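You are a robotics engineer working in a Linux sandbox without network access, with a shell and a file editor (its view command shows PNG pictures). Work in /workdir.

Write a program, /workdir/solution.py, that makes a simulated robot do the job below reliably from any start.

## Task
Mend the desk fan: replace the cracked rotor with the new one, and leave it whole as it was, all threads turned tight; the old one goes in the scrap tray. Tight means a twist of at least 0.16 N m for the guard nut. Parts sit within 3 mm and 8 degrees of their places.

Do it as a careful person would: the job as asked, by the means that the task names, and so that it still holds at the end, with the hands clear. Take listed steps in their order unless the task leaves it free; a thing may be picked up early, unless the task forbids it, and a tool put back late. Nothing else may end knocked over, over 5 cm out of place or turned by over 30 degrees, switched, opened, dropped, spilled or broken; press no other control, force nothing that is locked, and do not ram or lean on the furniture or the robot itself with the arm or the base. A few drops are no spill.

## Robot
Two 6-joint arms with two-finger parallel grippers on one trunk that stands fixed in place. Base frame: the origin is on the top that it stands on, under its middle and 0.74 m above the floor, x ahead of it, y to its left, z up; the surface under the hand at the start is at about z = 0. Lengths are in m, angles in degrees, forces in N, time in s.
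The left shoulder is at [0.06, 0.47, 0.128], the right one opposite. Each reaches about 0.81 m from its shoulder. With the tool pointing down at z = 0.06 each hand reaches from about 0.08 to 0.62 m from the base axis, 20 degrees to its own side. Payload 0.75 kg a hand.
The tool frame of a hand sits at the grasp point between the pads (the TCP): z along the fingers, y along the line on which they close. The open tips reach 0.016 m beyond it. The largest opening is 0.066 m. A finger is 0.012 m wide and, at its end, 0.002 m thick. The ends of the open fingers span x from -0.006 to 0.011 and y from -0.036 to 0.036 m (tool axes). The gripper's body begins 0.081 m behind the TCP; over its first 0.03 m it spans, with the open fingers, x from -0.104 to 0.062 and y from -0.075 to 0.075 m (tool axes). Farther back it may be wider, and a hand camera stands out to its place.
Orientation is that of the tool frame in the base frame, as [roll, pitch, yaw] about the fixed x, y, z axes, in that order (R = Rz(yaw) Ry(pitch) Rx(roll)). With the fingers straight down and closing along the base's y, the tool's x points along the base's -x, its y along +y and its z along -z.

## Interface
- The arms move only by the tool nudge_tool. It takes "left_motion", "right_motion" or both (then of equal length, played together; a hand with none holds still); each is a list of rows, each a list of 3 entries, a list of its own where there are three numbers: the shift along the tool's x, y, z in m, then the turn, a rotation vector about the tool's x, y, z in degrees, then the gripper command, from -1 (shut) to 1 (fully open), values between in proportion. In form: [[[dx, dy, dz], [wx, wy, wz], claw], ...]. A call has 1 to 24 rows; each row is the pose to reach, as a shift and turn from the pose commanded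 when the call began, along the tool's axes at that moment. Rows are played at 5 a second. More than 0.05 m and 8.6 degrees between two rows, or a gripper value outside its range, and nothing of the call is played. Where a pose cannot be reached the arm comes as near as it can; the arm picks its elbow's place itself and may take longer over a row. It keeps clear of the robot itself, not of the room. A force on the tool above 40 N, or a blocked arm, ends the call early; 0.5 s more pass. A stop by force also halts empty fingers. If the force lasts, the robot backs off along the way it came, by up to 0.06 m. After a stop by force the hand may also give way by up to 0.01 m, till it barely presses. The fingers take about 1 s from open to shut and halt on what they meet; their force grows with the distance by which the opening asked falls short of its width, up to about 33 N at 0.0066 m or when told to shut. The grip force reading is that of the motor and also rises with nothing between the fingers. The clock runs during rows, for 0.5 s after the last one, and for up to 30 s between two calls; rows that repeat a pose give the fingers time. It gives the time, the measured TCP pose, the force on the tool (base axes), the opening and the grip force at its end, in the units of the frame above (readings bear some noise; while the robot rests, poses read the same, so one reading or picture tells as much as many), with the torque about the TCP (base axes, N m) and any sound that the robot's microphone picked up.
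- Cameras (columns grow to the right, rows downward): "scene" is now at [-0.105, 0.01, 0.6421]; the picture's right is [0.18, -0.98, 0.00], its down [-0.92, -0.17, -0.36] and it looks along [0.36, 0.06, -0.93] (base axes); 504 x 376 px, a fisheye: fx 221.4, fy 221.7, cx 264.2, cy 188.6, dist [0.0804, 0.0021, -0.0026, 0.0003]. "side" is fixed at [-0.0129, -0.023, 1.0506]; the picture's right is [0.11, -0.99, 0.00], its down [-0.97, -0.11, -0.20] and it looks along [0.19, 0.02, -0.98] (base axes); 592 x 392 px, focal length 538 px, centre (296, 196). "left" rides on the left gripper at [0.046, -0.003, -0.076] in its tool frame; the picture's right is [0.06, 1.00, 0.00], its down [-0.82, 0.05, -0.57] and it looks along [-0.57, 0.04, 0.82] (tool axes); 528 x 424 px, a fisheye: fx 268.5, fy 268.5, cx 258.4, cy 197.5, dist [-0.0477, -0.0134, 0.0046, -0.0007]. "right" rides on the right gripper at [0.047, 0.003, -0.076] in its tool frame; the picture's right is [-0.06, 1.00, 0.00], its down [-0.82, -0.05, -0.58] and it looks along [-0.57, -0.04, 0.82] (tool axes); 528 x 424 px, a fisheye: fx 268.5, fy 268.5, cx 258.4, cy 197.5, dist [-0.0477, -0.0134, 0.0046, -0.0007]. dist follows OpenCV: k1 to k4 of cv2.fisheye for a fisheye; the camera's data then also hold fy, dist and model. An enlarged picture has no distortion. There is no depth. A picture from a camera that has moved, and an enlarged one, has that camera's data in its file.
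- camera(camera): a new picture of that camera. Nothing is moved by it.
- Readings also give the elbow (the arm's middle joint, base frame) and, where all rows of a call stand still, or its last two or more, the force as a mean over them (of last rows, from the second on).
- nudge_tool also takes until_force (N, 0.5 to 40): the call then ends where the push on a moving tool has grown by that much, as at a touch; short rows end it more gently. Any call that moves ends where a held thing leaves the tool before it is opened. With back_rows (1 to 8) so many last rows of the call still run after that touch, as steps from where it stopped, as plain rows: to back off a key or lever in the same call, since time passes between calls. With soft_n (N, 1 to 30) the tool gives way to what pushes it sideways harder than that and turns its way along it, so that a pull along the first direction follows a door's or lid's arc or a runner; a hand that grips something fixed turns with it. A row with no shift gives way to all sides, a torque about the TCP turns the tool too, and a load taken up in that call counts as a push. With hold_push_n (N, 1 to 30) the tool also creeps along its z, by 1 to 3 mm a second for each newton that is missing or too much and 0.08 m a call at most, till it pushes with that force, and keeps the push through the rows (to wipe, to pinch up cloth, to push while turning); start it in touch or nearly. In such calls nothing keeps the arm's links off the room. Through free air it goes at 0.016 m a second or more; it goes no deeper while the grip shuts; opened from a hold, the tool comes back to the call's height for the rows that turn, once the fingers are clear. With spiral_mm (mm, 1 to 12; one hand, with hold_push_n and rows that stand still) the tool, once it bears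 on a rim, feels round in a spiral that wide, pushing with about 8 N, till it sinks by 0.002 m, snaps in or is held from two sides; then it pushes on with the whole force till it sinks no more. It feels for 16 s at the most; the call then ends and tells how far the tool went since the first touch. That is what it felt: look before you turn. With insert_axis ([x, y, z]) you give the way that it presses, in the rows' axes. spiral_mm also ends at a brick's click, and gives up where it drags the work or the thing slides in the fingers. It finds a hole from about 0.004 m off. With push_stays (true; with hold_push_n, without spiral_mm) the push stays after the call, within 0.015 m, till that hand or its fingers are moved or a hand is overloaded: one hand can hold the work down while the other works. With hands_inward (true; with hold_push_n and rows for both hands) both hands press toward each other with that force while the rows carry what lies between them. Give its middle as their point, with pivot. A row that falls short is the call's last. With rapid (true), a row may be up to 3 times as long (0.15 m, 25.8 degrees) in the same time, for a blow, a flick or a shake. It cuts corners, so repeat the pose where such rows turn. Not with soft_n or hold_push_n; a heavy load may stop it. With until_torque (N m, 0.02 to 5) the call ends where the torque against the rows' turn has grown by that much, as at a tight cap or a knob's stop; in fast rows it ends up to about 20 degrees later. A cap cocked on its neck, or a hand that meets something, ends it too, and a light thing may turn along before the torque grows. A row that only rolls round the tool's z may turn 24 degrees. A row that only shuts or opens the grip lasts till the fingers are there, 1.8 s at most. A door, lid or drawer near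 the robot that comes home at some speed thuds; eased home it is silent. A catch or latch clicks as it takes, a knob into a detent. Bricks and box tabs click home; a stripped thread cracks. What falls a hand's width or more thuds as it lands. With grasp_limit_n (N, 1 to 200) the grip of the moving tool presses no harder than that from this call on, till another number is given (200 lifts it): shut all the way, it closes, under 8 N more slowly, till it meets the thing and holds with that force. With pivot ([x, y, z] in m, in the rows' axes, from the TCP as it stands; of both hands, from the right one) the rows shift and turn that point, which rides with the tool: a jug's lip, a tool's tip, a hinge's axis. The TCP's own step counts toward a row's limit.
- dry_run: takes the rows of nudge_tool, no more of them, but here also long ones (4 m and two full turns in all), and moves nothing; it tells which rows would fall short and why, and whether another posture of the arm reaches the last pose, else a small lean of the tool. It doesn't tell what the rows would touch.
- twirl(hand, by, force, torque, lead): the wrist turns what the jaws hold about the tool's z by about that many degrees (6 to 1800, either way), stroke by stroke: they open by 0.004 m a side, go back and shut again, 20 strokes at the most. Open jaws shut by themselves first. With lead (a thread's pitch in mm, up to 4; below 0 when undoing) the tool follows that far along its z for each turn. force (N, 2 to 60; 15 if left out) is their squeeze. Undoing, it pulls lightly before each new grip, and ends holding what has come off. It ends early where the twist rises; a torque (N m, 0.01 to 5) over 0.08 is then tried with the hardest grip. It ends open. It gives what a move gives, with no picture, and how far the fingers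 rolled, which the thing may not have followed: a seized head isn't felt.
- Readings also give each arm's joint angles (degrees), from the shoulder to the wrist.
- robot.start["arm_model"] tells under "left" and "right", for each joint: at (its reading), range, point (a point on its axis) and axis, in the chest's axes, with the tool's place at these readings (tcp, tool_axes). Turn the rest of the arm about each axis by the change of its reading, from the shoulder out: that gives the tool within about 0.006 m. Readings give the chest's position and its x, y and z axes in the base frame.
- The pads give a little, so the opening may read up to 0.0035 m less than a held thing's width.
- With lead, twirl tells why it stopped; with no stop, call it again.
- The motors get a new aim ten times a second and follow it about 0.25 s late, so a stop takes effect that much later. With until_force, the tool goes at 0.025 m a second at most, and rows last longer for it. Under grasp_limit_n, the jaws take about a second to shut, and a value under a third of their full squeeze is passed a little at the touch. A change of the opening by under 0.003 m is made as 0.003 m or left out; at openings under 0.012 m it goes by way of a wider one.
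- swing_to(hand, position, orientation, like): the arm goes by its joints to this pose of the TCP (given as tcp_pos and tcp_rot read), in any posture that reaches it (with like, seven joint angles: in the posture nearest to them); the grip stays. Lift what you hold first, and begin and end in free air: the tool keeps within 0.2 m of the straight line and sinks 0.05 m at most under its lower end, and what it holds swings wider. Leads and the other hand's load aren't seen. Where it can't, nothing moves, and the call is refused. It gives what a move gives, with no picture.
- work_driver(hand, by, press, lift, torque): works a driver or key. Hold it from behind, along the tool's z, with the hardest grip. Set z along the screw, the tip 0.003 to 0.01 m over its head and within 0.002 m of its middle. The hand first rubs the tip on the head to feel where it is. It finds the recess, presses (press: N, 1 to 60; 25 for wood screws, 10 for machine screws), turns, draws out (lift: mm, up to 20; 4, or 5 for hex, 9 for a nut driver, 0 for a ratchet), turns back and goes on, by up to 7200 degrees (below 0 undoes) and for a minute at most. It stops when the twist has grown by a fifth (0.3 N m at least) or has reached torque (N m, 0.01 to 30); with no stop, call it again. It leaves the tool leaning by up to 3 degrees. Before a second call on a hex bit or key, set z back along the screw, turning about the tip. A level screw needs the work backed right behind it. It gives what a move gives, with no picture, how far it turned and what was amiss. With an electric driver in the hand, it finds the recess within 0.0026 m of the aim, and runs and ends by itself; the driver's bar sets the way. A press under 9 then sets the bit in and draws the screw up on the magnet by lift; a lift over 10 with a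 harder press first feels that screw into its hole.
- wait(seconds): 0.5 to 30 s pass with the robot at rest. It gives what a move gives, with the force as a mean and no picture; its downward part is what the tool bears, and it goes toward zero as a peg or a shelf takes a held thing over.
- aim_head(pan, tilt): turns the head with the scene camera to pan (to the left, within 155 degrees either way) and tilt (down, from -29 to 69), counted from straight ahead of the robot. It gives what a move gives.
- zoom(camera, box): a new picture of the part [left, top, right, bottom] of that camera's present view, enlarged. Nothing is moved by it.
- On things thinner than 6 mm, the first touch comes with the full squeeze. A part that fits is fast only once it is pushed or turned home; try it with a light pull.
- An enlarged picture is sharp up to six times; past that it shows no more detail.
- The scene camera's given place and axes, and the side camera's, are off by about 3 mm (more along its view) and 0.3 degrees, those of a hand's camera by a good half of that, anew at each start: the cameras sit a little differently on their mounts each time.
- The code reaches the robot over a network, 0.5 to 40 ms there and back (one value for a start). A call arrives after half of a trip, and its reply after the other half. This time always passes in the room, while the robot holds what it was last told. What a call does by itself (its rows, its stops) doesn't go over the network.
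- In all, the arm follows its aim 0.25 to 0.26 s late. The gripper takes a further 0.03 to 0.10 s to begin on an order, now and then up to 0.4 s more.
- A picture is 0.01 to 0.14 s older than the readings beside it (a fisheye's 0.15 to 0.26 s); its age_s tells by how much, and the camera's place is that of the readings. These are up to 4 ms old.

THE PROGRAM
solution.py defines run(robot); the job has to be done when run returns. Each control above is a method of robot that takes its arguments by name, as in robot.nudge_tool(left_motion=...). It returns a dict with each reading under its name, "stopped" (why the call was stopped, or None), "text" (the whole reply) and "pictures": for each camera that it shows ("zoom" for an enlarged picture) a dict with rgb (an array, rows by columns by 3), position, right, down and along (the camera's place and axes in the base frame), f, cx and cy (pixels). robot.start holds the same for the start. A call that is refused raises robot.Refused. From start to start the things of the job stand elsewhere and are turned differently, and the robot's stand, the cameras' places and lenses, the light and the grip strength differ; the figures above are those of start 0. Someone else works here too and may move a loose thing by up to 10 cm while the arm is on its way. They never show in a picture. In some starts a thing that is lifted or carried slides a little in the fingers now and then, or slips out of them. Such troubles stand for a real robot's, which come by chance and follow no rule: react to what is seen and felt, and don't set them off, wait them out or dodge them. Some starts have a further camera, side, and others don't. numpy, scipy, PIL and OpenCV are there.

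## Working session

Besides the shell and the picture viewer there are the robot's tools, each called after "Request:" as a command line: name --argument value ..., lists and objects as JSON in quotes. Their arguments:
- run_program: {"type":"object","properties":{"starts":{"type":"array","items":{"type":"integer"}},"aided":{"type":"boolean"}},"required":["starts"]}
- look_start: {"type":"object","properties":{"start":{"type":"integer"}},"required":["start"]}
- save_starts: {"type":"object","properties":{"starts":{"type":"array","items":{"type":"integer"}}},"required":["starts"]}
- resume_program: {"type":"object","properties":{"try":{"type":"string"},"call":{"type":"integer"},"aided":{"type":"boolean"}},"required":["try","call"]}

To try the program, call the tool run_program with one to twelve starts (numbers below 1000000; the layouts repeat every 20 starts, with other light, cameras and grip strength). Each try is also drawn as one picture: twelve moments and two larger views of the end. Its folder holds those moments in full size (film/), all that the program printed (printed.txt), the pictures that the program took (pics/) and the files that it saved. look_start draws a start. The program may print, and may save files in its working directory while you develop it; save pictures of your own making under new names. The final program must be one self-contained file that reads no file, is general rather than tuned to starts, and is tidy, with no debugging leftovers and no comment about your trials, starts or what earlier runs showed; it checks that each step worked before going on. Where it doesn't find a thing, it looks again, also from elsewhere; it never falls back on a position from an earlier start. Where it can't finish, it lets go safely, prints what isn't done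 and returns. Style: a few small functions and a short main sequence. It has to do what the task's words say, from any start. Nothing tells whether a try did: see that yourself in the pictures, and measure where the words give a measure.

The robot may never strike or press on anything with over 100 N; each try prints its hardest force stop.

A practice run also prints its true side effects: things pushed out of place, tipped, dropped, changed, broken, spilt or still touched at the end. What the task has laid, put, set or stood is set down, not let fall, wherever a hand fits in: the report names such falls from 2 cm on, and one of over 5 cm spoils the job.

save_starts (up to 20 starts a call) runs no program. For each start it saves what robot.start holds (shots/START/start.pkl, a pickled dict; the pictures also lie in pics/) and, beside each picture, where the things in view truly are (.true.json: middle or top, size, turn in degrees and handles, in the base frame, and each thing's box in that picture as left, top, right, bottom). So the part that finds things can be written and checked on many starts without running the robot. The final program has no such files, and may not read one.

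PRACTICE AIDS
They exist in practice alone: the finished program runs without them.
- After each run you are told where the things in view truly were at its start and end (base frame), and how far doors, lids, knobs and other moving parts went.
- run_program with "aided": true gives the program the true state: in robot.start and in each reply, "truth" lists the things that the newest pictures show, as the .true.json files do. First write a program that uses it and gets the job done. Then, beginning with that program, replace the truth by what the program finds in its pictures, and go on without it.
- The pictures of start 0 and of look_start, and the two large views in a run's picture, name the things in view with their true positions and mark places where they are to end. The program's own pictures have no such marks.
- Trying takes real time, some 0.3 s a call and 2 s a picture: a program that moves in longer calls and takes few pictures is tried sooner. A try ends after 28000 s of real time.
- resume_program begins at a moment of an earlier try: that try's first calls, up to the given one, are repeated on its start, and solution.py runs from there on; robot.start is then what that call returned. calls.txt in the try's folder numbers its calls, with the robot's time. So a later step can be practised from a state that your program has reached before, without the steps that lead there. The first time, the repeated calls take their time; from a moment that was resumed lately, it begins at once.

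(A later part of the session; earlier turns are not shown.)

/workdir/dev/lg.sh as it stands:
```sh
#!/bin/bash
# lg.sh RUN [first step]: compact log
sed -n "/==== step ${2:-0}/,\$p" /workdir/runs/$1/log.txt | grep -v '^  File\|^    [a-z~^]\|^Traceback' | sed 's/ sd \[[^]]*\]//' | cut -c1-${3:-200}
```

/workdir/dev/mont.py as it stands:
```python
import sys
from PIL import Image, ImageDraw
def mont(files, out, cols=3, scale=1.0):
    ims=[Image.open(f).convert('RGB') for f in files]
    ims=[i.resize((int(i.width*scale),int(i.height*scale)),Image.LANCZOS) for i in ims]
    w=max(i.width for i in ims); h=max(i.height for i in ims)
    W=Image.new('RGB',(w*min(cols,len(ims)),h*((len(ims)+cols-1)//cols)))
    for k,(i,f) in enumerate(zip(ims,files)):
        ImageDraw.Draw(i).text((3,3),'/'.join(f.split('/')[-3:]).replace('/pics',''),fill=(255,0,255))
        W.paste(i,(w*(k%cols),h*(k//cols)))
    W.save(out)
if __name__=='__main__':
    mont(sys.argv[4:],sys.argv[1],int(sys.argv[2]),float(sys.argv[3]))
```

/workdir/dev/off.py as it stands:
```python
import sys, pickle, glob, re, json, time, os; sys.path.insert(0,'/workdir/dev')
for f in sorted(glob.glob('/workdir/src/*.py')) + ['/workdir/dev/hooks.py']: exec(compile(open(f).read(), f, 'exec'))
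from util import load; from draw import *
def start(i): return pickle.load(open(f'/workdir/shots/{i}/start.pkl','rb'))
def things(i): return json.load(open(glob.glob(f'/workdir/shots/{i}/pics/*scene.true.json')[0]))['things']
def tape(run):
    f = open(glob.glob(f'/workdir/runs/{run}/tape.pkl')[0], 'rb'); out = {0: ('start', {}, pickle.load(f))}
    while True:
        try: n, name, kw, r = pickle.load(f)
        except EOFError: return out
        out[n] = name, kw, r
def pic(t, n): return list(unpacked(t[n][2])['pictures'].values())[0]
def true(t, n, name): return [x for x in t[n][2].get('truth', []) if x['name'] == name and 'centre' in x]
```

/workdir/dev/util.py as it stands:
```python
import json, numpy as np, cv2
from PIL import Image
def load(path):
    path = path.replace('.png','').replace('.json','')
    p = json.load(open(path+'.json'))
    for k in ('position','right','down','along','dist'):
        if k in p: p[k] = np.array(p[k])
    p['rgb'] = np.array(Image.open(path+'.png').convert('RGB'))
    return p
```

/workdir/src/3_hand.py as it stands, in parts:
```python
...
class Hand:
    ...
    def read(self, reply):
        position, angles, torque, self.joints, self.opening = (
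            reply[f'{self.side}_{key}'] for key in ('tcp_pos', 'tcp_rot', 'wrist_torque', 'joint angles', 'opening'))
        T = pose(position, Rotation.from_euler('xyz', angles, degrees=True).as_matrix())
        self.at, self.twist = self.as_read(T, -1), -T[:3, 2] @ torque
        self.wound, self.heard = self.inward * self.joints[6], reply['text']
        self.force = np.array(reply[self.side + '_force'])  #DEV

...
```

```bash
cd /workdir; dev/lg.sh 041_start4 3 230 | head -24; dev/lg.sh 041_start11 3 230 | head -16; dev/lg.sh 041_start6 3 230 | head -90
```

```text
 246  366 ==== step 3 scrapping the cracked rotor
 249  368   fit fan S q 0.98 n 200 d [1.5 -1.2 -4.8 -0.2 0.1 -0.3] at [383.4 -43.5 94.2] y-59 t0.2 TRUE [378.0 -48.0 53.0] y-59.0 t0
 252  371   fit scrap tray S q 0.95 n 80 d [-1.6 -2.8 -2.6 1.3 0.9 -17.9] at [196.4 223.2 -2.6] y-108 t1.5 TRUE [194.0 219.0 15.0] y-109.0 t0
 254  376   !! nudge_tool ['right hand out of reach, approached as far as the arm can: row 13 (row 13: joint 5 at its end (1 is at the shoulder); short by 0.014 m and 3.0 degrees)']
 254  376 TROUBLE scrapping the cracked rotor out of reach
 263  385   !! nudge_tool ['right hand out of reach, approached as far as the arm can: row 1 (row 1: joint 5 at its end (1 is at the shoulder); short by 0.009 m and 0.0 degrees)']
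 263  385 TROUBLE clearing away out of reach
 270  392   !! nudge_tool ['right hand out of reach, approached as far as the arm can: row 1 (row 1: joint 5 at its end (1 is at the shoulder); short by 0.01 m and 0.0 degrees)']
 270  392 TROUBLE clearing away out of reach
 274  396   !! nudge_tool ['left hand out of reach, approached as far as the arm can: row 1 (row 1: joint 5 at its end (1 is at the shoulder); short by 0.005 m and 0.0 degrees)']
 274  396 TROUBLE clearing away out of reach
 275  396   !! nudge_tool ['left hand out of reach, approached as far as the arm can: row 2 (row 2: joint 5 at its end (1 is at the shoulder); short by 0.003 m and 5.0 degrees)']
 275  396 TROUBLE scrapping the cracked rotor out of reach
 279  400   !! nudge_tool ['left hand out of reach, approached as far as the arm can: row 1 (row 1: joint 5 at its end (1 is at the shoulder); short by 0.008 m and 0.0 degrees)']
 279  400 TROUBLE clearing away out of reach
 282  403   !! nudge_tool ['left hand out of reach, approached as far as the arm can: row 1 (row 1: joint 5 at its end (1 is at the shoulder); short by 0.01 m and 0.0 degrees)']
 282  403 TROUBLE clearing away out of reach
 285  406   !! nudge_tool ['left hand out of reach, approached as far as the arm can: row 1 (row 1: joint 5 at its end (1 is at the shoulder); short by 0.009 m and 0.0 degrees)']
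 285  406 TROUBLE clearing away out of reach
 290  412   fit fan S q 0.98 n 200 d [-0.2 -0.1 -4.8 -0.3 0.1 -0.1] at [383.3 -43.6 94.2] y-59 t0.3 TRUE [378.0 -48.0 53.0] y-59.0 t0
 293  415   fit scrap tray S q 0.95 n 80 d [-1.5 -2.7 -2.7 1.3 0.8 -17.9] at [196.5 223.3 -2.7] y-108 t1.5 TRUE [194.0 219.0 15.0] y-109.0 t0
 295  419   !! nudge_tool ['right hand out of reach, approached as far as the arm can: row 12 (row 12: joint 5 at its end (1 is at the shoulder); short by 0.007 m and 1.0 degrees)']
 295  419 TROUBLE scrapping the cracked rotor out of reach
 303  428   !! nudge_tool ['right hand out of reach, approached as far as the arm can: row 1 (row 1: joint 5 at its end (1 is at the shoulder); short by 0.009 m and 0.0 degrees)']
 245  378 ==== step 3 scrapping the cracked rotor
 248  379   fit fan S q 0.97 n 202 d [0.5 0.0 -2.6 -0.3 -0.0 -0.2] at [235.9 -27.9 96.4] y-37 t0.3 TRUE [233.0 -26.0 53.0] y-36.0 t0
 251  383   fit scrap tray S q 0.94 n 80 d [4.1 4.3 -9.4 0.3 0.7 2.1] at [172.1 236.3 -9.4] y-88 t0.8 TRUE [163.0 232.0 15.0] y-88.0 t0
 253  388   !! nudge_tool ['right hand out of reach, approached as far as the arm can: row 15 (row 15: joint 5 at its end (1 is at the shoulder); short by 0.014 m and 2.0 degrees)']
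 253  388 TROUBLE scrapping the cracked rotor out of reach
 261  397   !! nudge_tool ['right hand out of reach, approached as far as the arm can: row 1 (row 1: joint 5 at its end (1 is at the shoulder); short by 0.006 m and 0.0 degrees)']
 261  397 TROUBLE clearing away out of reach
 268  405   !! nudge_tool ['right hand out of reach, approached as far as the arm can: row 1 (row 1: joint 5 at its end (1 is at the shoulder); short by 0.007 m and 0.0 degrees)']
 268  405 TROUBLE clearing away out of reach
 272  409   !! nudge_tool ['left hand out of reach, approached as far as the arm can: row 1 (row 1: joint 5 at its end (1 is at the shoulder); short by 0.007 m and 0.0 degrees)']
 272  409 TROUBLE clearing away out of reach
 273  410   !! nudge_tool ['left hand out of reach, approached as far as the arm can: row 3 (row 3: joint 5 at its end (1 is at the shoulder); short by 0.005 m and 6.0 degrees)']
 273  410 TROUBLE scrapping the cracked rotor out of reach
 277  414   !! nudge_tool ['left hand out of reach, approached as far as the arm can: row 1 (row 1: joint 5 at its end (1 is at the shoulder); short by 0.009 m and 0.0 degrees)']
 277  414 TROUBLE clearing away out of reach
 280  417   !! nudge_tool ['left hand out of reach, approached as far as the arm can: row 1 (row 1: joint 5 at its end (1 is at the shoulder); short by 0.008 m and 0.0 degrees)']
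 248  388 ==== step 3 scrapping the cracked rotor
 251  390   fit fan S q 0.99 n 202 d [1.5 -0.0 -1.7 0.2 -0.0 0.1] at [275.4 -40.8 97.3] y-136 t0.2 TRUE [270.0 -40.0 53.0] y-136.0 t0
 254  393   fit scrap tray S q 0.94 n 80 d [-7.7 -5.1 7.5 -0.4 0.0 -33.2] at [241.3 244.9 7.5] y-123 t0.4 TRUE [237.0 246.0 15.0] y-123.0 t0
 258  403   fit fan r q 0.92 n 172 d [-6.7 0.4 -3.6 -0.9 0.1 -0.0] at [268.7 -40.4 95.4] y-136 t0.9 TRUE [270.0 -40.0 53.0] y-136.0 t0
 258  403   tilt right [-0.7 1.1 0.0]
 259  406   settle 1 [-0.6 -0.8 -1.4 -0.1 -0.2 -0.0] bias [-0.4 0.6 1.2 0.3 -0.1 -0.2]
 260  406   fit fan r q 0.89 n 170 d [0.2 0.4 0.8 0.1 0.0 0.1] at [268.9 -39.1 97.3] y-136 t0.1 TRUE [270.0 -40.0 53.0] y-136.0 t0
 262  410   settle 1 [-0.1 -0.4 0.8 -0.1 -0.1 0.1] bias [-0.5 0.3 1.7 0.2 -0.1 -0.1]
 264  411     true [('k fan', [0.269, -0.04, 0.053], -135.0, 0), ('rotor', [0.266, -0.04, 0.078], -135.0, 0)]
 268  419   fit fan l q 0.82 n 163 d [-9.3 -1.5 -0.6 -0.2 0.9 2.6] at [266.0 -42.3 98.4] y-134 t0.9 TRUE [269.0 -40.0 53.0] y-135.0 t0
 268  419   tilt left [-1.6 -0.9 0.0]
 270  424   settle 2 [0.1 0.2 0.6 0.0 -0.0 0.0] bias [1.0 -0.9 2.4 -0.4 -0.1 -0.2]
 271  424   fit fan l q 0.83 n 154 d [0.2 0.4 0.7 -0.1 -0.0 0.2] at [267.2 -41.6 99.0] y-134 t0.1 TRUE [269.0 -40.0 53.0] y-135.0 t0
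 272  424   fit cracked rotor l q 0.72 n 86 d [0.3 -0.5 0.1 0.2 0.0 -10.3] at [267.6 -42.1 65.1] y-144 t0.1 TRUE [266.0 -40.0 78.0] y-135.0 t0
 274  429   settle 2 [0.6 -0.5 1.3 -0.1 0.1 -0.1] bias [0.4 -1.8 4.3 -0.5 -0.1 -0.1]
 276  431   pull 8 [0.0 -0.2 0.4 0.1 0.0 -0.2] [ -7.8  21.7 -14. ] | [0.9 -1.1 -3.0 -0.8 0.5 -0.5] [ 6.   3.4 26.5]
 277  432   pull 11 [-0.3 -0.4 0.8 0.1 0.1 0.0] [ -7.7  20.1 -15.8] | [0.9 -1.4 -3.1 -0.9 0.6 -0.4] [ 5.   1.5 29.4]
 278  433   pull 14 [-0.2 -0.7 1.1 0.1 0.0 -0.2] [ -7.1  16.6 -16.1] | [0.8 -1.6 -3.1 -1.0 0.6 -0.6] [ 1.7 -3.6 30.2]
 279  434   pull 17 [-0.3 -1.2 1.9 -0.0 -0.1 -0.3] [ -5.4  16.3 -20. ] | [0.8 -2.3 -3.2 -1.2 0.7 -0.6] [ 2.1 -3.7 32.3]
 280  435   !! nudge_tool ['heard: pop']
 280  435   pull 20 [4.5 -6.5 16.6 -1.9 -1.7 -0.8] [ 0.7  2.1 -9.8] | [1.0 -3.3 -3.9 -1.5 0.7 -0.6] [ 2.9 -2.8 31.8]
 281  436   popped [-0.4 0.7 18.0 0.8 0.2 -0.2] [-0.6  4.4 -4.5]
 292  449   fit cracked rotor l q 0.44 n 71 d [-1.4 5.1 -1.2 9.9 6.8 3.1] at [267.6 -38.4 125.7] y-141 t9.3 TRUE [266.0 -39.0 137.0] y-135.0 t11
 292  449   fit cracked rotor l q 0.46 n 70 d [1.8 2.3 -1.2 2.3 -1.9 3.3] at [267.7 -38.1 125.4] y-141 t9.8 TRUE [266.0 -39.0 137.0] y-135.0 t11
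 292  449   fit cracked rotor l q 0.43 n 69 d [-5.8 7.6 -1.8 17.5 16.9 0.5] at [266.2 -38.9 126.2] y-143 t9.8 TRUE [266.0 -39.0 137.0] y-135.0 t11
 292  449   fit cracked rotor l q 0.27 n 82 d [-6.0 -0.2 -1.7 -0.4 -1.7 1.5] at [256.9 -37.5 125.6] y-142 t20.0 TRUE [266.0 -39.0 137.0] y-135.0 t11
 292  449   fit cracked rotor l q 0.22 n 69 d [-2.6 -4.4 -1.6 -6.2 8.1 6.3] at [272.1 -53.7 128.5] y-137 t26.9 TRUE [266.0 -39.0 137.0] y-135.0 t11
 292  449 TROUBLE scrapping the cracked rotor the cracked rotor has slipped
 304  469   !! nudge_tool ['right hand out of reach, approached as far as the arm can: row 7 (row 7: joint 5 at its end (1 is at the shoulder); short by 0.008 m and 1.0 degrees)']
 304  469 TROUBLE clearing away out of reach
 311  476   !! nudge_tool ['right hand out of reach, approached as far as the arm can: row 1 (row 1: joint 5 at its end (1 is at the shoulder); short by 0.007 m and 0.0 degrees)']
 311  476 TROUBLE clearing away out of reach
 317  483   !! nudge_tool ['right hand out of reach, approached as far as the arm can: row 1 (row 1: joint 5 at its end (1 is at the shoulder); short by 0.008 m and 0.0 degrees)']
 317  483 TROUBLE clearing away out of reach
 322  491   fit fan S q 0.99 n 202 d [-0.9 0.7 -1.6 0.2 -0.0 1.3] at [274.5 -40.0 97.4] y-135 t0.2 TRUE [269.0 -40.0 53.0] y-135.0 t0
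 325  494   fit scrap tray S q 0.94 n 80 d [-7.8 -5.1 7.6 -0.4 0.0 -33.2] at [241.2 244.9 7.6] y-123 t0.4 TRUE [237.0 246.0 15.0] y-123.0 t0
 328  495   fit cracked rotor S q 0.23 n 120 d [-3.0 -13.0 0.1 0.1 -0.2 40.9] at [675.0 135.0 0.1] y-49 t0.2 TRUE [355.0 408.0 302.0] y-99.0 t38
 331  497   fit cracked rotor S q 0.25 n 120 d [10.0 2.0 1.1 0.0 0.1 28.1] at [688.0 153.0 1.1] y-62 t0.1 TRUE [354.0 408.0 302.0] y-99.0 t38
 334  499   fit cracked rotor S q 0.23 n 120 d [20.7 -16.3 2.9 -0.6 -0.5 42.0] at [668.7 125.7 2.9] y-48 t0.8 TRUE [354.0 408.0 302.0] y-99.0 t38
 342  514 TROUBLE scrapping the cracked rotor the cracked rotor is not to be seen
 354  528   free ahead 0.462
 354  528   spot [426.0 418.0 0.0] margin 0.010
 356  531   fit cracked rotor l q 0.57 n 69 d [-4.9 0.6 0.2 0.2 10.5 1.8] at [422.3 417.9 47.3] y-104 t11.1 TRUE [423.0 415.0 57.0] y-95.0 t12
 356  531   fit cracked rotor l q 0.56 n 69 d [-0.6 0.0 -0.0 -0.8 -1.1 2.0] at [422.2 418.0 47.1] y-104 t11.4 TRUE [423.0 415.0 57.0] y-95.0 t12
 356  531   fit cracked rotor l q 0.57 n 69 d [-9.0 1.1 -0.3 1.1 21.8 1.5] at [422.5 417.8 47.8] y-104 t10.5 TRUE [423.0 415.0 57.0] y-95.0 t12
 356  531   fit cracked rotor l q 0.57 n 69 d [3.6 -0.6 -0.9 -2.3 -12.9 1.9] at [422.1 418.0 47.1] y-104 t11.5 TRUE [423.0 415.0 57.0] y-95.0 t12
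 356  531   fit cracked rotor l q 0.24 n 65 d [-2.2 -3.4 0.9 -5.0 5.4 8.2] at [433.3 412.8 50.8] y-98 t19.0 TRUE [423.0 415.0 57.0] y-95.0 t12
 356  531 TROUBLE clearing away the cracked rotor has slipped
 369  547   free ahead 0.462
 369  547   spot [426.0 418.0 0.0] margin 0.010
 371  551   fit cracked rotor l q 0.62 n 68 d [-4.0 0.7 -1.0 1.2 8.7 4.3] at [421.1 422.3 45.8] y-102 t9.3 TRUE [421.0 419.0 56.0] y-93.0 t9
 372  554   settle 1 [0.9 1.7 -3.9 0.7 -0.1 0.3] bias [1.1 -0.5 1.6 -0.0 -0.2 0.1]
 373  554     sink [4.4] [417.6 417.5 53.9] [-2.5 -0.6  4.5]
 374  555     sink [5.2] [416.7 417.3 48.7] [-6.3  0.1  3. ]
 375  556     sink [4.3] [415.9 417.4 44.4] [-5.7 -0.3  3.3]
 376  557     sink [2.3] [416.5 417.0 42.1] [1.6 1.6 6.2]
 377  558     sink [3.7] [416.7 416.7 38.4] [1.9 0.5 6. ]
 378  559     sink [3.6] [417.0 416.7 34.8] [2.1 0.6 5.8]
 379  560     sink [1.5] [417.9 416.6 33.3] [1.5 1.2 8.3]
 380  561     sink [0.2] [419.7 416.7 33.1] [-1.   1.5 11.1]
 380  561   down [0.4 -3.1 2.6 -0.5 0.9 -0.4] [-1.   1.5 11.1]
 386  567     true [('k fan', [0.269, -0.04, 0.053], -135.0, 0), ('rotor', [0.425, 0.409, 0.014], -98.0, 0)]
 390  572   fit fan S q 0.99 n 202 d [0.0 0.0 -1.7 0.2 -0.0 -0.0] at [274.5 -40.0 97.3] y-135 t0.2 TRUE [269.0 -40.0 53.0] y-135.0 t0
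 393  574   fit scrap tray S q 0.94 n 80 d [-7.8 -5.1 7.6 -0.4 0.1 -33.2] at [241.2 244.9 7.6] y-123 t0.4 TRUE [237.0 246.0 15.0] y-123.0 t0
 396  576   fit cracked rotor S q 0.85 n 120 d [-3.9 2.3 -0.7 0.1 0.1 -19.0] at [437.1 414.3 -0.7] y-109 t0.1 TRUE [425.0 409.0 14.0] y-98.0 t0
 399  577   fit cracked rotor S q 0.85 n 120 d [-3.9 2.3 -0.7 0.1 0.1 -19.0] at [437.1 414.3 -0.7] y-109 t0.1 TRUE [425.0 409.0 14.0] y-98.0 t0
 402  582   fit cracked rotor l q 0.82 n 93 d [-10.8 -3.5 -1.3 0.7 0.1 1.8] at [426.3 410.8 -1.3] y-107 t0.7 TRUE [425.0 409.0 14.0] y-98.0 t0
 402  582   tilt left [-0.9 -0.7 0.0]
 403  585   settle 1 [-0.3 0.9 -1.9 -0.0 0.1 -0.1] bias [0.9 0.1 0.2 -0.0 -0.2 0.0]
 404  585   fit cracked rotor l q 0.83 n 84 d [-0.1 0.5 1.2 -0.0 0.1 0.1] at [426.4 410.1 -0.1] y-107 t0.1 TRUE [425.0 409.0 14.0] y-98.0 t0
 405  587   settle 1 [0.6 -0.0 -0.8 -0.0 0.2 0.1] bias [1.3 0.0 -0.3 -0.0 -0.0 0.1]
 409  591   fit cracked rotor l q 0.77 n 62 d [0.1 0.4 -0.1 -0.1 -0.2 0.1] at [433.5 409.5 22.8] y-107 t3.5 TRUE [431.0 408.0 36.0] y-98.0 t3
 412  598   fit cracked rotor l q 0.81 n 62 d [0.0 -0.0 0.0 -0.1 0.2 -0.0] at [241.9 243.2 47.1] y-152 t0.2 TRUE [241.0 247.0 60.0] y-143.0 t0
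 412  598   fit scrap tray l q 1.00 n 29 d [-6.4 -1.9 1.5 0.1 -0.2 2.1] at [234.8 243.1 1.5] y-121 t0.2 TRUE [237.0 246.0 15.0] y-123.0 t0
 413  600   settle 1 [-1.1 -0.0 -0.7 0.0 0.1 0.1] bias [0.5 0.0 -0.8 -0.0 0.0 0.1]
 414  600   fit cracked rotor l q 0.76 n 62 d [0.0 0.0 0.0 0.1 0.1 -0.0] at [236.0 242.8 46.8] y-152 t0.1 TRUE [236.0 246.0 60.0] y-143.0 t0
 415  603   settle 1 [0.1 -0.5 0.1 0.1 0.0 0.1] bias [0.5 -0.3 -0.8 0.0 0.1 0.1]
 416  604     sink [4.3] [234.0 243.5 53.4] [ 0.7 -1.3  6.8]
 417  604     sink [4.3] [233.7 244.8 49.1] [-1.5 -0.1  4.9]
 418  605     sink [4.8] [232.6 246.1 44.3] [-2.   3.2  3.9]
 419  606     sink [3.3] [233.7 245.0 41.0] [-0.1 -1.1  6.5]
 420  607     sink [2.7] [233.8 245.0 38.3] [ 1.1 -1.3 13. ]
 421  608     sink [0.4] [234.7 244.3 37.9] [-1.6  2.  20.1]
 422  609     sink [0.8] [235.1 242.9 37.1] [-2.9  5.5 31.1]
 422  609   down [-0.7 1.8 3.4 1.2 1.0 -0.0] [-2.9  5.5 31.1]
 428  616     true [('k fan', [0.269, -0.04, 0.053], -135.0, 0), ('rotor', [0.234, 0.248, 0.018], -143.0, 0), (' tray', [0.238, 0.244, 0.015], -123.0, 0)]
 432  621   fit cracked rotor S q 0.84 n 120 d [3.8 5.9 1.7 0.1 0.2 -30.7] at [245.0 250.8 1.7] y-154 t0.3 TRUE [234.0 248.0 18.0] y-143.0 t0
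 435  623   fit scrap tray S q 0.94 n 80 d [-12.8 -6.0 7.1 -0.3 0.1 -33.2] at [242.2 244.0 7.1] y-123 t0.3 TRUE [238.0 244.0 15.0] y-123.0 t0
 435  623 ==== step 4 fitting the new rotor
 438  624   fit fan S q 1.00 n 202 d [0.0 0.0 -1.8 0.2 -0.0 0.0] at [274.5 -40.0 97.2] y-135 t0.2 TRUE [269.0 -40.0 53.0] y-135.0 t0
```

```bash
cd /workdir; cat > /tmp/a.py <<'EOF'
exec(open('/workdir/dev/off.py').read())
t=tape('041_start4')
for s in ('left','right'):
    m=t[0][2]['arm_model'][s]
    for k in m: print(s,k,m[k])
for n in list(range(252,283)):
    r=t[n][2]
    if 'right_joint angles' in r: print(n,t[n][0],r['right_joint angles'],r['right_tcp_pos'],r['right_tcp_rot'],'|',r['left_joint angles'],r['left_tcp_pos'],r['left_tcp_rot'])
EOF
python3 /tmp/a.py; cat dev/paths.py | head -80
```

```text
left at [53.52, 27.18, 0.01, 48.62, 0.03, 105.06, 53.34]
left range [[-175.0, 175.0], [-104.0, 70.0], [0.0, 0.0], [2.0, 178.0], [-175.0, 175.0], [-105.0, 126.0], [-175.0, 175.0]]
left point [[0.06, 0.47, -0.048], [0.06, 0.47, 0.0], [0.06, 0.47, 0.0], [0.173, 0.3172, 0.2397], [0.2882, 0.1613, 0.2888], [0.3459, 0.0833, 0.3133], [0.3449, 0.0846, 0.2086]]
left axis [[0.0, 0.0, -1.0], [0.8041, 0.5945, 0.0], [0.0, 0.0, 0.0], [0.8041, 0.5945, 0.0], [-0.5763, 0.7795, -0.2453], [0.8042, 0.5944, -0.0004], [0.0092, -0.0118, 0.9999]]
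left slides [False, False, False, False, False, False, False]
left tcp [0.3441, 0.0857, 0.1136]
left tool_axes [[-1.0, 0.0024, 0.0085], [0.0025, 0.9999, 0.0117], [-0.0084, 0.0118, -0.9999]]
right at [34.53, 0.3, 0.0, 86.63, -0.13, 93.64, 34.42]
right range [[-175.0, 175.0], [-104.0, 70.0], [0.0, 0.0], [2.0, 178.0], [-175.0, 175.0], [-105.0, 126.0], [-175.0, 175.0]]
right point [[0.06, -0.47, -0.048], [0.06, -0.47, 0.0], [0.06, -0.47, 0.0], [0.1103, -0.4354, 0.2997], [0.2749, -0.3222, 0.3104], [0.3571, -0.2656, 0.3158], [0.3564, -0.2663, 0.2111]]
right axis [[0.0, 0.0, 1.0], [-0.5668, 0.8239, 0.0], [0.0, 0.0, 0.0], [-0.5668, 0.8239, 0.0], [0.8227, 0.566, 0.0536], [-0.5667, 0.8239, -0.0022], [-0.0069, -0.0074, -0.9999]]
right slides [False, False, False, False, False, False, False]
right tcp [0.3558, -0.2671, 0.1161]
right tool_axes [[-1.0, -0.0009, 0.0061], [-0.0009, 1.0, -0.0074], [-0.0061, -0.0074, -1.0]]
253 nudge_tool [14.8, -5.5, 0.0, 78.5, -3.9, 110.3, 1.4] [0.3589, -0.404, 0.3212] [-176.2, -3.1, -168.0] | [11.6, -7.5, 0.0, 79.9, 0.4, 108.3, -0.3] [0.3568, 0.4078, 0.3242] [-179.6, -0.7, 168.0]
254 nudge_tool [24.1, 17.0, 0.0, 50.2, 14.9, 125.7, 38.6] [0.3851, -0.279, 0.3239] [176.5, -17.8, 173.3] | [11.6, -7.6, 0.0, 79.9, 0.4, 108.3, -0.3] [0.3567, 0.4078, 0.3243] [-179.6, -0.6, 168.0]
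255 nudge_tool [24.1, 17.0, 0.0, 50.2, 14.9, 125.7, 38.6] [0.3851, -0.279, 0.3239] [176.5, -17.8, 173.4] | [11.6, -7.5, 0.0, 79.9, 0.6, 108.3, -0.3] [0.3567, 0.407, 0.3241] [-179.4, -0.6, 167.9]
256 nudge_tool [24.1, 17.0, 0.0, 50.1, 14.9, 125.7, 38.6] [0.3852, -0.2789, 0.3239] [176.5, -17.8, 173.4] | [11.6, -7.5, 0.0, 79.8, 0.7, 108.4, -0.3] [0.3564, 0.4069, 0.3244] [-179.3, -0.7, 167.9]
257 nudge_tool [24.1, 17.0, 0.0, 50.1, 14.9, 125.7, 38.6] [0.3852, -0.2788, 0.3239] [176.5, -17.9, 173.4] | [11.6, -8.2, 0.0, 79.7, 0.7, 108.5, -0.3] [0.3541, 0.4073, 0.3293] [-179.3, 0.1, 167.9]
258 nudge_tool [24.1, 17.1, 0.0, 50.1, 14.9, 125.7, 38.6] [0.3852, -0.2787, 0.3238] [176.5, -17.9, 173.4] | [11.6, -7.1, 0.0, 69.8, 0.7, 115.7, -0.3] [0.3477, 0.4088, 0.3713] [-179.4, 1.7, 167.9]
259 nudge_tool [24.2, 17.2, 0.0, 49.8, 15.6, 125.7, 39.0] [0.3848, -0.2762, 0.3248] [176.0, -18.1, 173.5] | [11.6, -7.1, 0.0, 69.7, 0.7, 115.7, -0.3] [0.3478, 0.4088, 0.3715] [-179.4, 1.7, 167.9]
260 nudge_tool [24.2, 17.2, 0.0, 49.4, 15.8, 125.7, 39.1] [0.3848, -0.2754, 0.3264] [175.7, -17.9, 173.6] | [11.6, -7.1, 0.0, 69.7, 0.7, 115.7, -0.3] [0.3478, 0.4087, 0.3716] [-179.4, 1.8, 167.9]
261 nudge_tool [24.2, 17.2, 0.0, 49.3, 15.8, 125.7, 39.0] [0.3847, -0.2755, 0.3271] [175.6, -17.8, 173.8] | [11.6, -7.1, 0.0, 69.6, 0.7, 115.7, -0.3] [0.3479, 0.4087, 0.3718] [-179.4, 1.8, 167.9]
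262 nudge_tool [24.3, 16.7, 0.0, 49.3, 16.0, 125.7, 39.0] [0.3831, -0.2757, 0.33] [175.2, -17.5, 173.9] | [11.6, -7.1, 0.0, 69.6, 0.7, 115.7, -0.3] [0.3481, 0.4087, 0.3719] [-179.4, 1.8, 167.9]
263 nudge_tool [24.2, 16.7, 0.0, 49.3, 16.0, 125.7, 39.0] [0.383, -0.2757, 0.3301] [175.2, -17.5, 173.9] | [11.6, -7.1, 0.0, 69.6, 0.7, 115.7, -0.3] [0.3481, 0.4087, 0.372] [-179.4, 1.8, 167.9]
264 nudge_tool [24.2, 16.7, 0.0, 49.4, 16.0, 125.7, 39.0] [0.3829, -0.2758, 0.3303] [175.2, -17.4, 173.9] | [11.7, -6.7, 0.0, 69.5, 1.1, 115.9, -0.2] [0.3489, 0.4069, 0.3702] [-179.1, 1.3, 167.7]
265 nudge_tool [24.2, 16.7, 0.0, 49.4, 16.0, 125.7, 39.0] [0.3828, -0.2759, 0.3304] [175.2, -17.4, 173.9] | [11.7, -6.7, 0.0, 69.3, 0.9, 115.9, -0.2] [0.3492, 0.4071, 0.3712] [-179.2, 1.5, 167.8]
266 nudge_tool [24.2, 16.6, 0.0, 49.4, 16.0, 125.7, 39.0] [0.3828, -0.2759, 0.3305] [175.2, -17.4, 173.9] | [11.7, -7.8, 0.0, 69.3, 0.9, 116.0, -0.2] [0.3442, 0.4081, 0.3772] [-179.2, 2.6, 167.8]
267 nudge_tool [24.2, 16.6, 0.0, 49.4, 16.0, 125.7, 39.0] [0.3826, -0.276, 0.3308] [175.1, -17.4, 173.9] | [11.6, -4.8, 0.0, 56.5, 1.0, 124.3, -0.2] [0.3372, 0.4104, 0.4188] [-179.2, 4.0, 167.7]
268 nudge_tool [24.2, 16.6, 0.0, 48.8, 16.2, 125.7, 39.2] [0.3829, -0.2751, 0.3334] [174.7, -17.0, 174.0] | [11.6, -4.8, 0.0, 56.5, 1.0, 124.3, -0.2] [0.3373, 0.4104, 0.419] [-179.2, 4.0, 167.7]
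269 nudge_tool [24.2, 15.8, 0.0, 48.6, 16.6, 125.7, 39.3] [0.3798, -0.2752, 0.3396] [173.9, -16.3, 174.3] | [11.6, -4.8, 0.0, 56.4, 1.0, 124.4, -0.2] [0.3373, 0.4104, 0.4191] [-179.2, 4.1, 167.7]
270 nudge_tool [24.2, 15.8, 0.0, 48.6, 16.6, 125.7, 39.3] [0.3798, -0.2753, 0.3398] [173.9, -16.3, 174.3] | [11.6, -4.8, 0.0, 56.4, 1.0, 124.4, -0.2] [0.3373, 0.4104, 0.4192] [-179.2, 4.1, 167.7]
271 nudge_tool [24.2, 15.7, 0.0, 48.6, 16.6, 125.7, 39.3] [0.3798, -0.2753, 0.34] [173.8, -16.3, 174.3] | [11.6, -4.2, 0.0, 55.9, 1.0, 124.4, -0.2] [0.34, 0.4098, 0.4189] [-179.2, 4.0, 167.7]
272 nudge_tool [24.2, 15.7, 0.0, 48.6, 16.6, 125.7, 39.3] [0.3797, -0.2754, 0.3402] [173.8, -16.2, 174.3] | [11.6, -4.2, 0.0, 55.3, 1.2, 124.9, -0.2] [0.3386, 0.4096, 0.4206] [-179.1, 4.1, 167.7]
273 nudge_tool [24.2, 15.7, 0.0, 48.6, 16.6, 125.7, 39.3] [0.3796, -0.2755, 0.3404] [173.8, -16.2, 174.3] | [11.6, -4.9, 0.0, 55.2, 1.2, 124.9, -0.2] [0.3347, 0.4103, 0.4247] [-179.1, 4.9, 167.7]
274 nudge_tool [24.2, 15.6, 0.0, 48.6, 16.6, 125.7, 39.3] [0.3796, -0.2755, 0.3405] [173.8, -16.2, 174.3] | [11.5, -5.0, 0.0, 54.1, 1.2, 125.6, -0.2] [0.3321, 0.4111, 0.4294] [-179.1, 5.3, 167.7]
275 nudge_tool [24.2, 15.6, 0.0, 48.6, 16.6, 125.6, 39.3] [0.3795, -0.2756, 0.3407] [173.7, -16.1, 174.3] | [11.7, -2.0, 0.0, 49.6, 1.2, 125.7, 0.0] [0.3473, 0.4071, 0.4336] [-179.1, 6.7, 167.7]
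276 nudge_tool [24.2, 15.6, 0.0, 48.6, 16.6, 125.6, 39.3] [0.3794, -0.2757, 0.3411] [173.7, -16.1, 174.3] | [11.7, -1.8, 0.0, 49.0, 1.4, 125.7, 0.3] [0.3476, 0.4064, 0.4354] [-178.9, 7.1, 167.8]
277 nudge_tool [24.2, 15.6, 0.0, 48.6, 16.6, 125.6, 39.3] [0.3793, -0.2758, 0.3413] [173.7, -16.1, 174.3] | [11.7, -1.8, 0.0, 48.9, 1.6, 125.8, 0.3] [0.3474, 0.406, 0.4363] [-178.8, 7.3, 167.7]
278 nudge_tool [24.2, 15.5, 0.0, 48.6, 16.6, 125.6, 39.3] [0.3793, -0.2759, 0.3415] [173.7, -16.0, 174.3] | [11.4, -3.0, 0.0, 48.8, 2.0, 125.7, 0.3] [0.3419, 0.4073, 0.4422] [-178.5, 8.5, 167.7]
279 nudge_tool [24.2, 15.5, 0.0, 48.6, 16.7, 125.6, 39.3] [0.3791, -0.2759, 0.3415] [173.7, -16.0, 174.3] | [11.4, -3.0, 0.0, 48.8, 2.0, 125.8, 0.3] [0.3415, 0.4075, 0.4424] [-178.5, 8.5, 167.7]
280 nudge_tool [24.2, 15.5, 0.0, 48.6, 16.7, 125.6, 39.3] [0.3791, -0.2759, 0.3416] [173.6, -16.0, 174.3] | [11.4, -3.0, 0.0, 48.2, 2.0, 125.8, 0.3] [0.3411, 0.4078, 0.4448] [-178.5, 9.0, 167.7]
281 nudge_tool [24.2, 15.5, 0.0, 48.6, 16.7, 125.6, 39.3] [0.379, -0.276, 0.3418] [173.6, -16.0, 174.3] | [11.3, -4.3, 0.0, 48.2, 2.3, 125.8, 0.3] [0.3337, 0.4084, 0.4516] [-178.3, 10.4, 167.6]
282 nudge_tool [24.1, 15.4, 0.0, 48.6, 16.7, 125.6, 39.3] [0.379, -0.276, 0.342] [173.6, -16.0, 174.3] | [11.3, -4.3, 0.0, 48.1, 2.3, 125.8, 0.3] [0.3336, 0.4085, 0.4518] [-178.3, 10.4, 167.6]
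__name__='x'; exec(open('/workdir/dev/col.py').read())
QUIET=True
class R: start=start(0)
b=Bench(R()); PATH=[]
def play(paths,**k):
    for h,p in paths.items(): PATH.extend(p); h.aim=h.at=p[-1]
G={o:gripper(o)[::3] for o in (.004,.018,.032,.052)}
def body(h,T,o):
    w=apply(T,-.2*UP); d=w-h.shoulder; L=norm(d); ax=np.cross(d,UP); ax/=norm(ax)
    el=h.shoulder+turn(ax*np.degrees(np.arccos(min(L/.606,1))))@d/L*.303
    u=(el-w)/norm(el-w); v=np.cross(u,ax)
    F=np.array([w+u*s+.03*(np.cos(a)*ax+np.sin(a)*v) for s in np.arange(-.02,.3,.012) for a in np.arange(0,6.28,.5)])
    return np.vstack([apply(T,G[o]),F])
def clear(h,o,other,oo):
    tr=cKDTree(body(other,other.aim,oo)); d=min(tr.query(body(h,T,o),distance_upper_bound=.1)[0].min() for T in PATH); PATH.clear(); return int(min(d,.099)*1000)
H,P=b.right,b.left
for i in range(20):
    f=[t for t in things(i) if t['name']=='desk fan' and 'centre' in t][0]; out=[]
    for dy in (-5,12):
        F=pose((*f['centre'][:2],.099))@spin(f['yaw']+dy)
        side=spin(-60 if f['yaw']+dy>-125 else 30)
        wall=F@side@pose((0.0725,-0.009,-0.019))@hand_down(90,-40)@pose((0,0,-.016)); hub=F@SEAT@side@spin(-32)@grasp_of(OLD_ROTOR,25)
        H.park();P.park(); H.aim=wall; PATH.clear()
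        P.travel(above(hub,.07)); P.follow([P.within_reach(hub)],.01); a=clear(P,.052,H,.004)
        P.aim=above(hub,.025); H.follow([above(wall,.004),above(wall,.004)@pose(-UP*.075)],.01); c=clear(H,.018,P,.032)
        P.follow([P.raised(P.aim,2.5)]); P.park(); d=clear(P,.032,H,.018)
        out.append((a,c,d,H.at_ease(wall),H.at_ease(above(wall,.06)),P.at_ease(hub)))
    print(i,f['yaw'],[tuple(int(x) for x in o) for o in out])
```

```bash
cd /workdir; python3 - <<'EOF'
exec(open('/workdir/dev/off.py').read())
t=tape('041_start6')
for n in (292,356): cv2.imwrite(f'/tmp/p{n}.png', cv2.resize(pic(t,n)['rgb'],None,fx=2,fy=2)[...,::-1])
EOF
python3 dev/mont.py /tmp/m.png 2 0.75 /tmp/p292.png runs/041_start6/fits/0371_crackedrotor.jpg runs/041_start9/fits/0450_fan.jpg runs/041_start3/fits/0150_fan.jpg; dev/lg.sh 041_start9 6 200 | head -24
```

```text
 426  619 ==== step 6 doing up the right nut
 431  626   fit fan S q 0.93 n 246 d [-0.3 0.3 -1.8 -0.2 0.4 0.1] at [308.5 -11.5 97.2] y-63 t0.4 TRUE [309.0 -10.0 53.0] y-63.0 t0
 434  629   fit nut S q 1.00 n 48 d [-3.6 -1.8 0.8 -0.0 -0.0 -0.0] at [410.4 -261.8 0.8] y31 t0.0 TRUE [414.0 -259.0 8.0] y-91.0 t0
 437  634   fit nut r q 0.94 n 48 d [4.9 1.3 -3.5 0.0 0.0 0.0] at [415.4 -260.5 -3.5] y-59 t0.0 TRUE [414.0 -259.0 8.0] y-91.0 t0
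 439  638   settle 2 [0.4 0.7 -0.0 -0.0 -0.1 -0.1] bias [1.8 -0.1 1.9 0.3 -0.3 -0.2]
 440  638   fit nut r q 0.96 n 48 d [-0.7 -0.2 1.8 0.0 0.0 -0.0] at [414.7 -260.7 -1.7] y-59 t0.0 TRUE [414.0 -259.0 8.0] y-91.0 t0
 442  642   settle 2 [-0.8 0.1 -0.3 -0.1 0.0 0.1] bias [0.2 -0.1 1.2 0.1 -0.2 0.0]
 446  646   fit nut r q 1.00 n 29 d [0.1 -1.0 0.3 0.0 0.0 0.0] at [420.8 -258.2 22.4] y-59 t3.4 TRUE [420.0 -258.0 32.0] y-91.0 t3
 448  651   fit nut r q 1.00 n 29 d [-0.0 -0.0 -0.0 0.0 -0.0 0.0] at [348.4 -93.0 163.5] y-63 t0.4 TRUE [347.0 -92.0 173.0] y-93.0 t0
 448  651   fit fan r q 0.68 n 156 d [3.1 1.5 -2.0 -0.1 -0.5 -0.9] at [352.3 -90.2 97.0] y-64 t0.5 TRUE [309.0 -10.0 53.0] y-63.0 t0
 448  651   tilt right [-2.5 0.8 0.0]
 449  654   settle 1 [0.2 0.6 1.5 0.4 -0.0 -0.2] bias [0.4 0.3 2.2 0.4 -0.2 -0.1]
 450  654   fit nut r q 1.00 n 29 d [0.0 0.0 -0.0 0.0 0.0 -0.0] at [351.5 -91.3 131.0] y-64 t0.3 TRUE [350.0 -90.0 141.0] y-94.0 t1
 450  654   fit fan r q 0.52 n 82 d [0.1 0.1 0.0 0.4 -0.0 0.5] at [351.7 -90.0 97.0] y-63 t0.4 TRUE [309.0 -10.0 53.0] y-63.0 t0
 450  654 TROUBLE doing up the right nut the fan is not where it was
 463  672   free ahead 0.474
 463  672   spot [126.0 -146.0 0.0] margin 0.012
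 463  672   spot [261.0 -233.0 0.0] margin 0.011
 465  676   fit nut r q 1.00 n 27 d [0.1 0.1 -0.0 0.0 -0.0 -0.0] at [262.6 -234.5 46.3] y-40 t0.3 TRUE [261.0 -232.0 56.0] y-72.0 t0
 466  679   settle 1 [-0.6 0.6 -1.3 -0.2 0.2 0.3] bias [-0.0 0.7 1.3 0.3 -0.1 0.1]
 467  680     sink [4.9] [261.8 -232.9 42.1] [-1.7 -3.8  1.8]
 468  681     sink [3.5] [260.3 -233.0 38.6] [-1.2 -3.1  3.2]
 469  682     sink [3.5] [260.0 -234.2 35.1] [-0.3 -1.   4.9]
 470  682     sink [3.0] [260.2 -233.9 32.1] [2.6 1.9 6.5]
```

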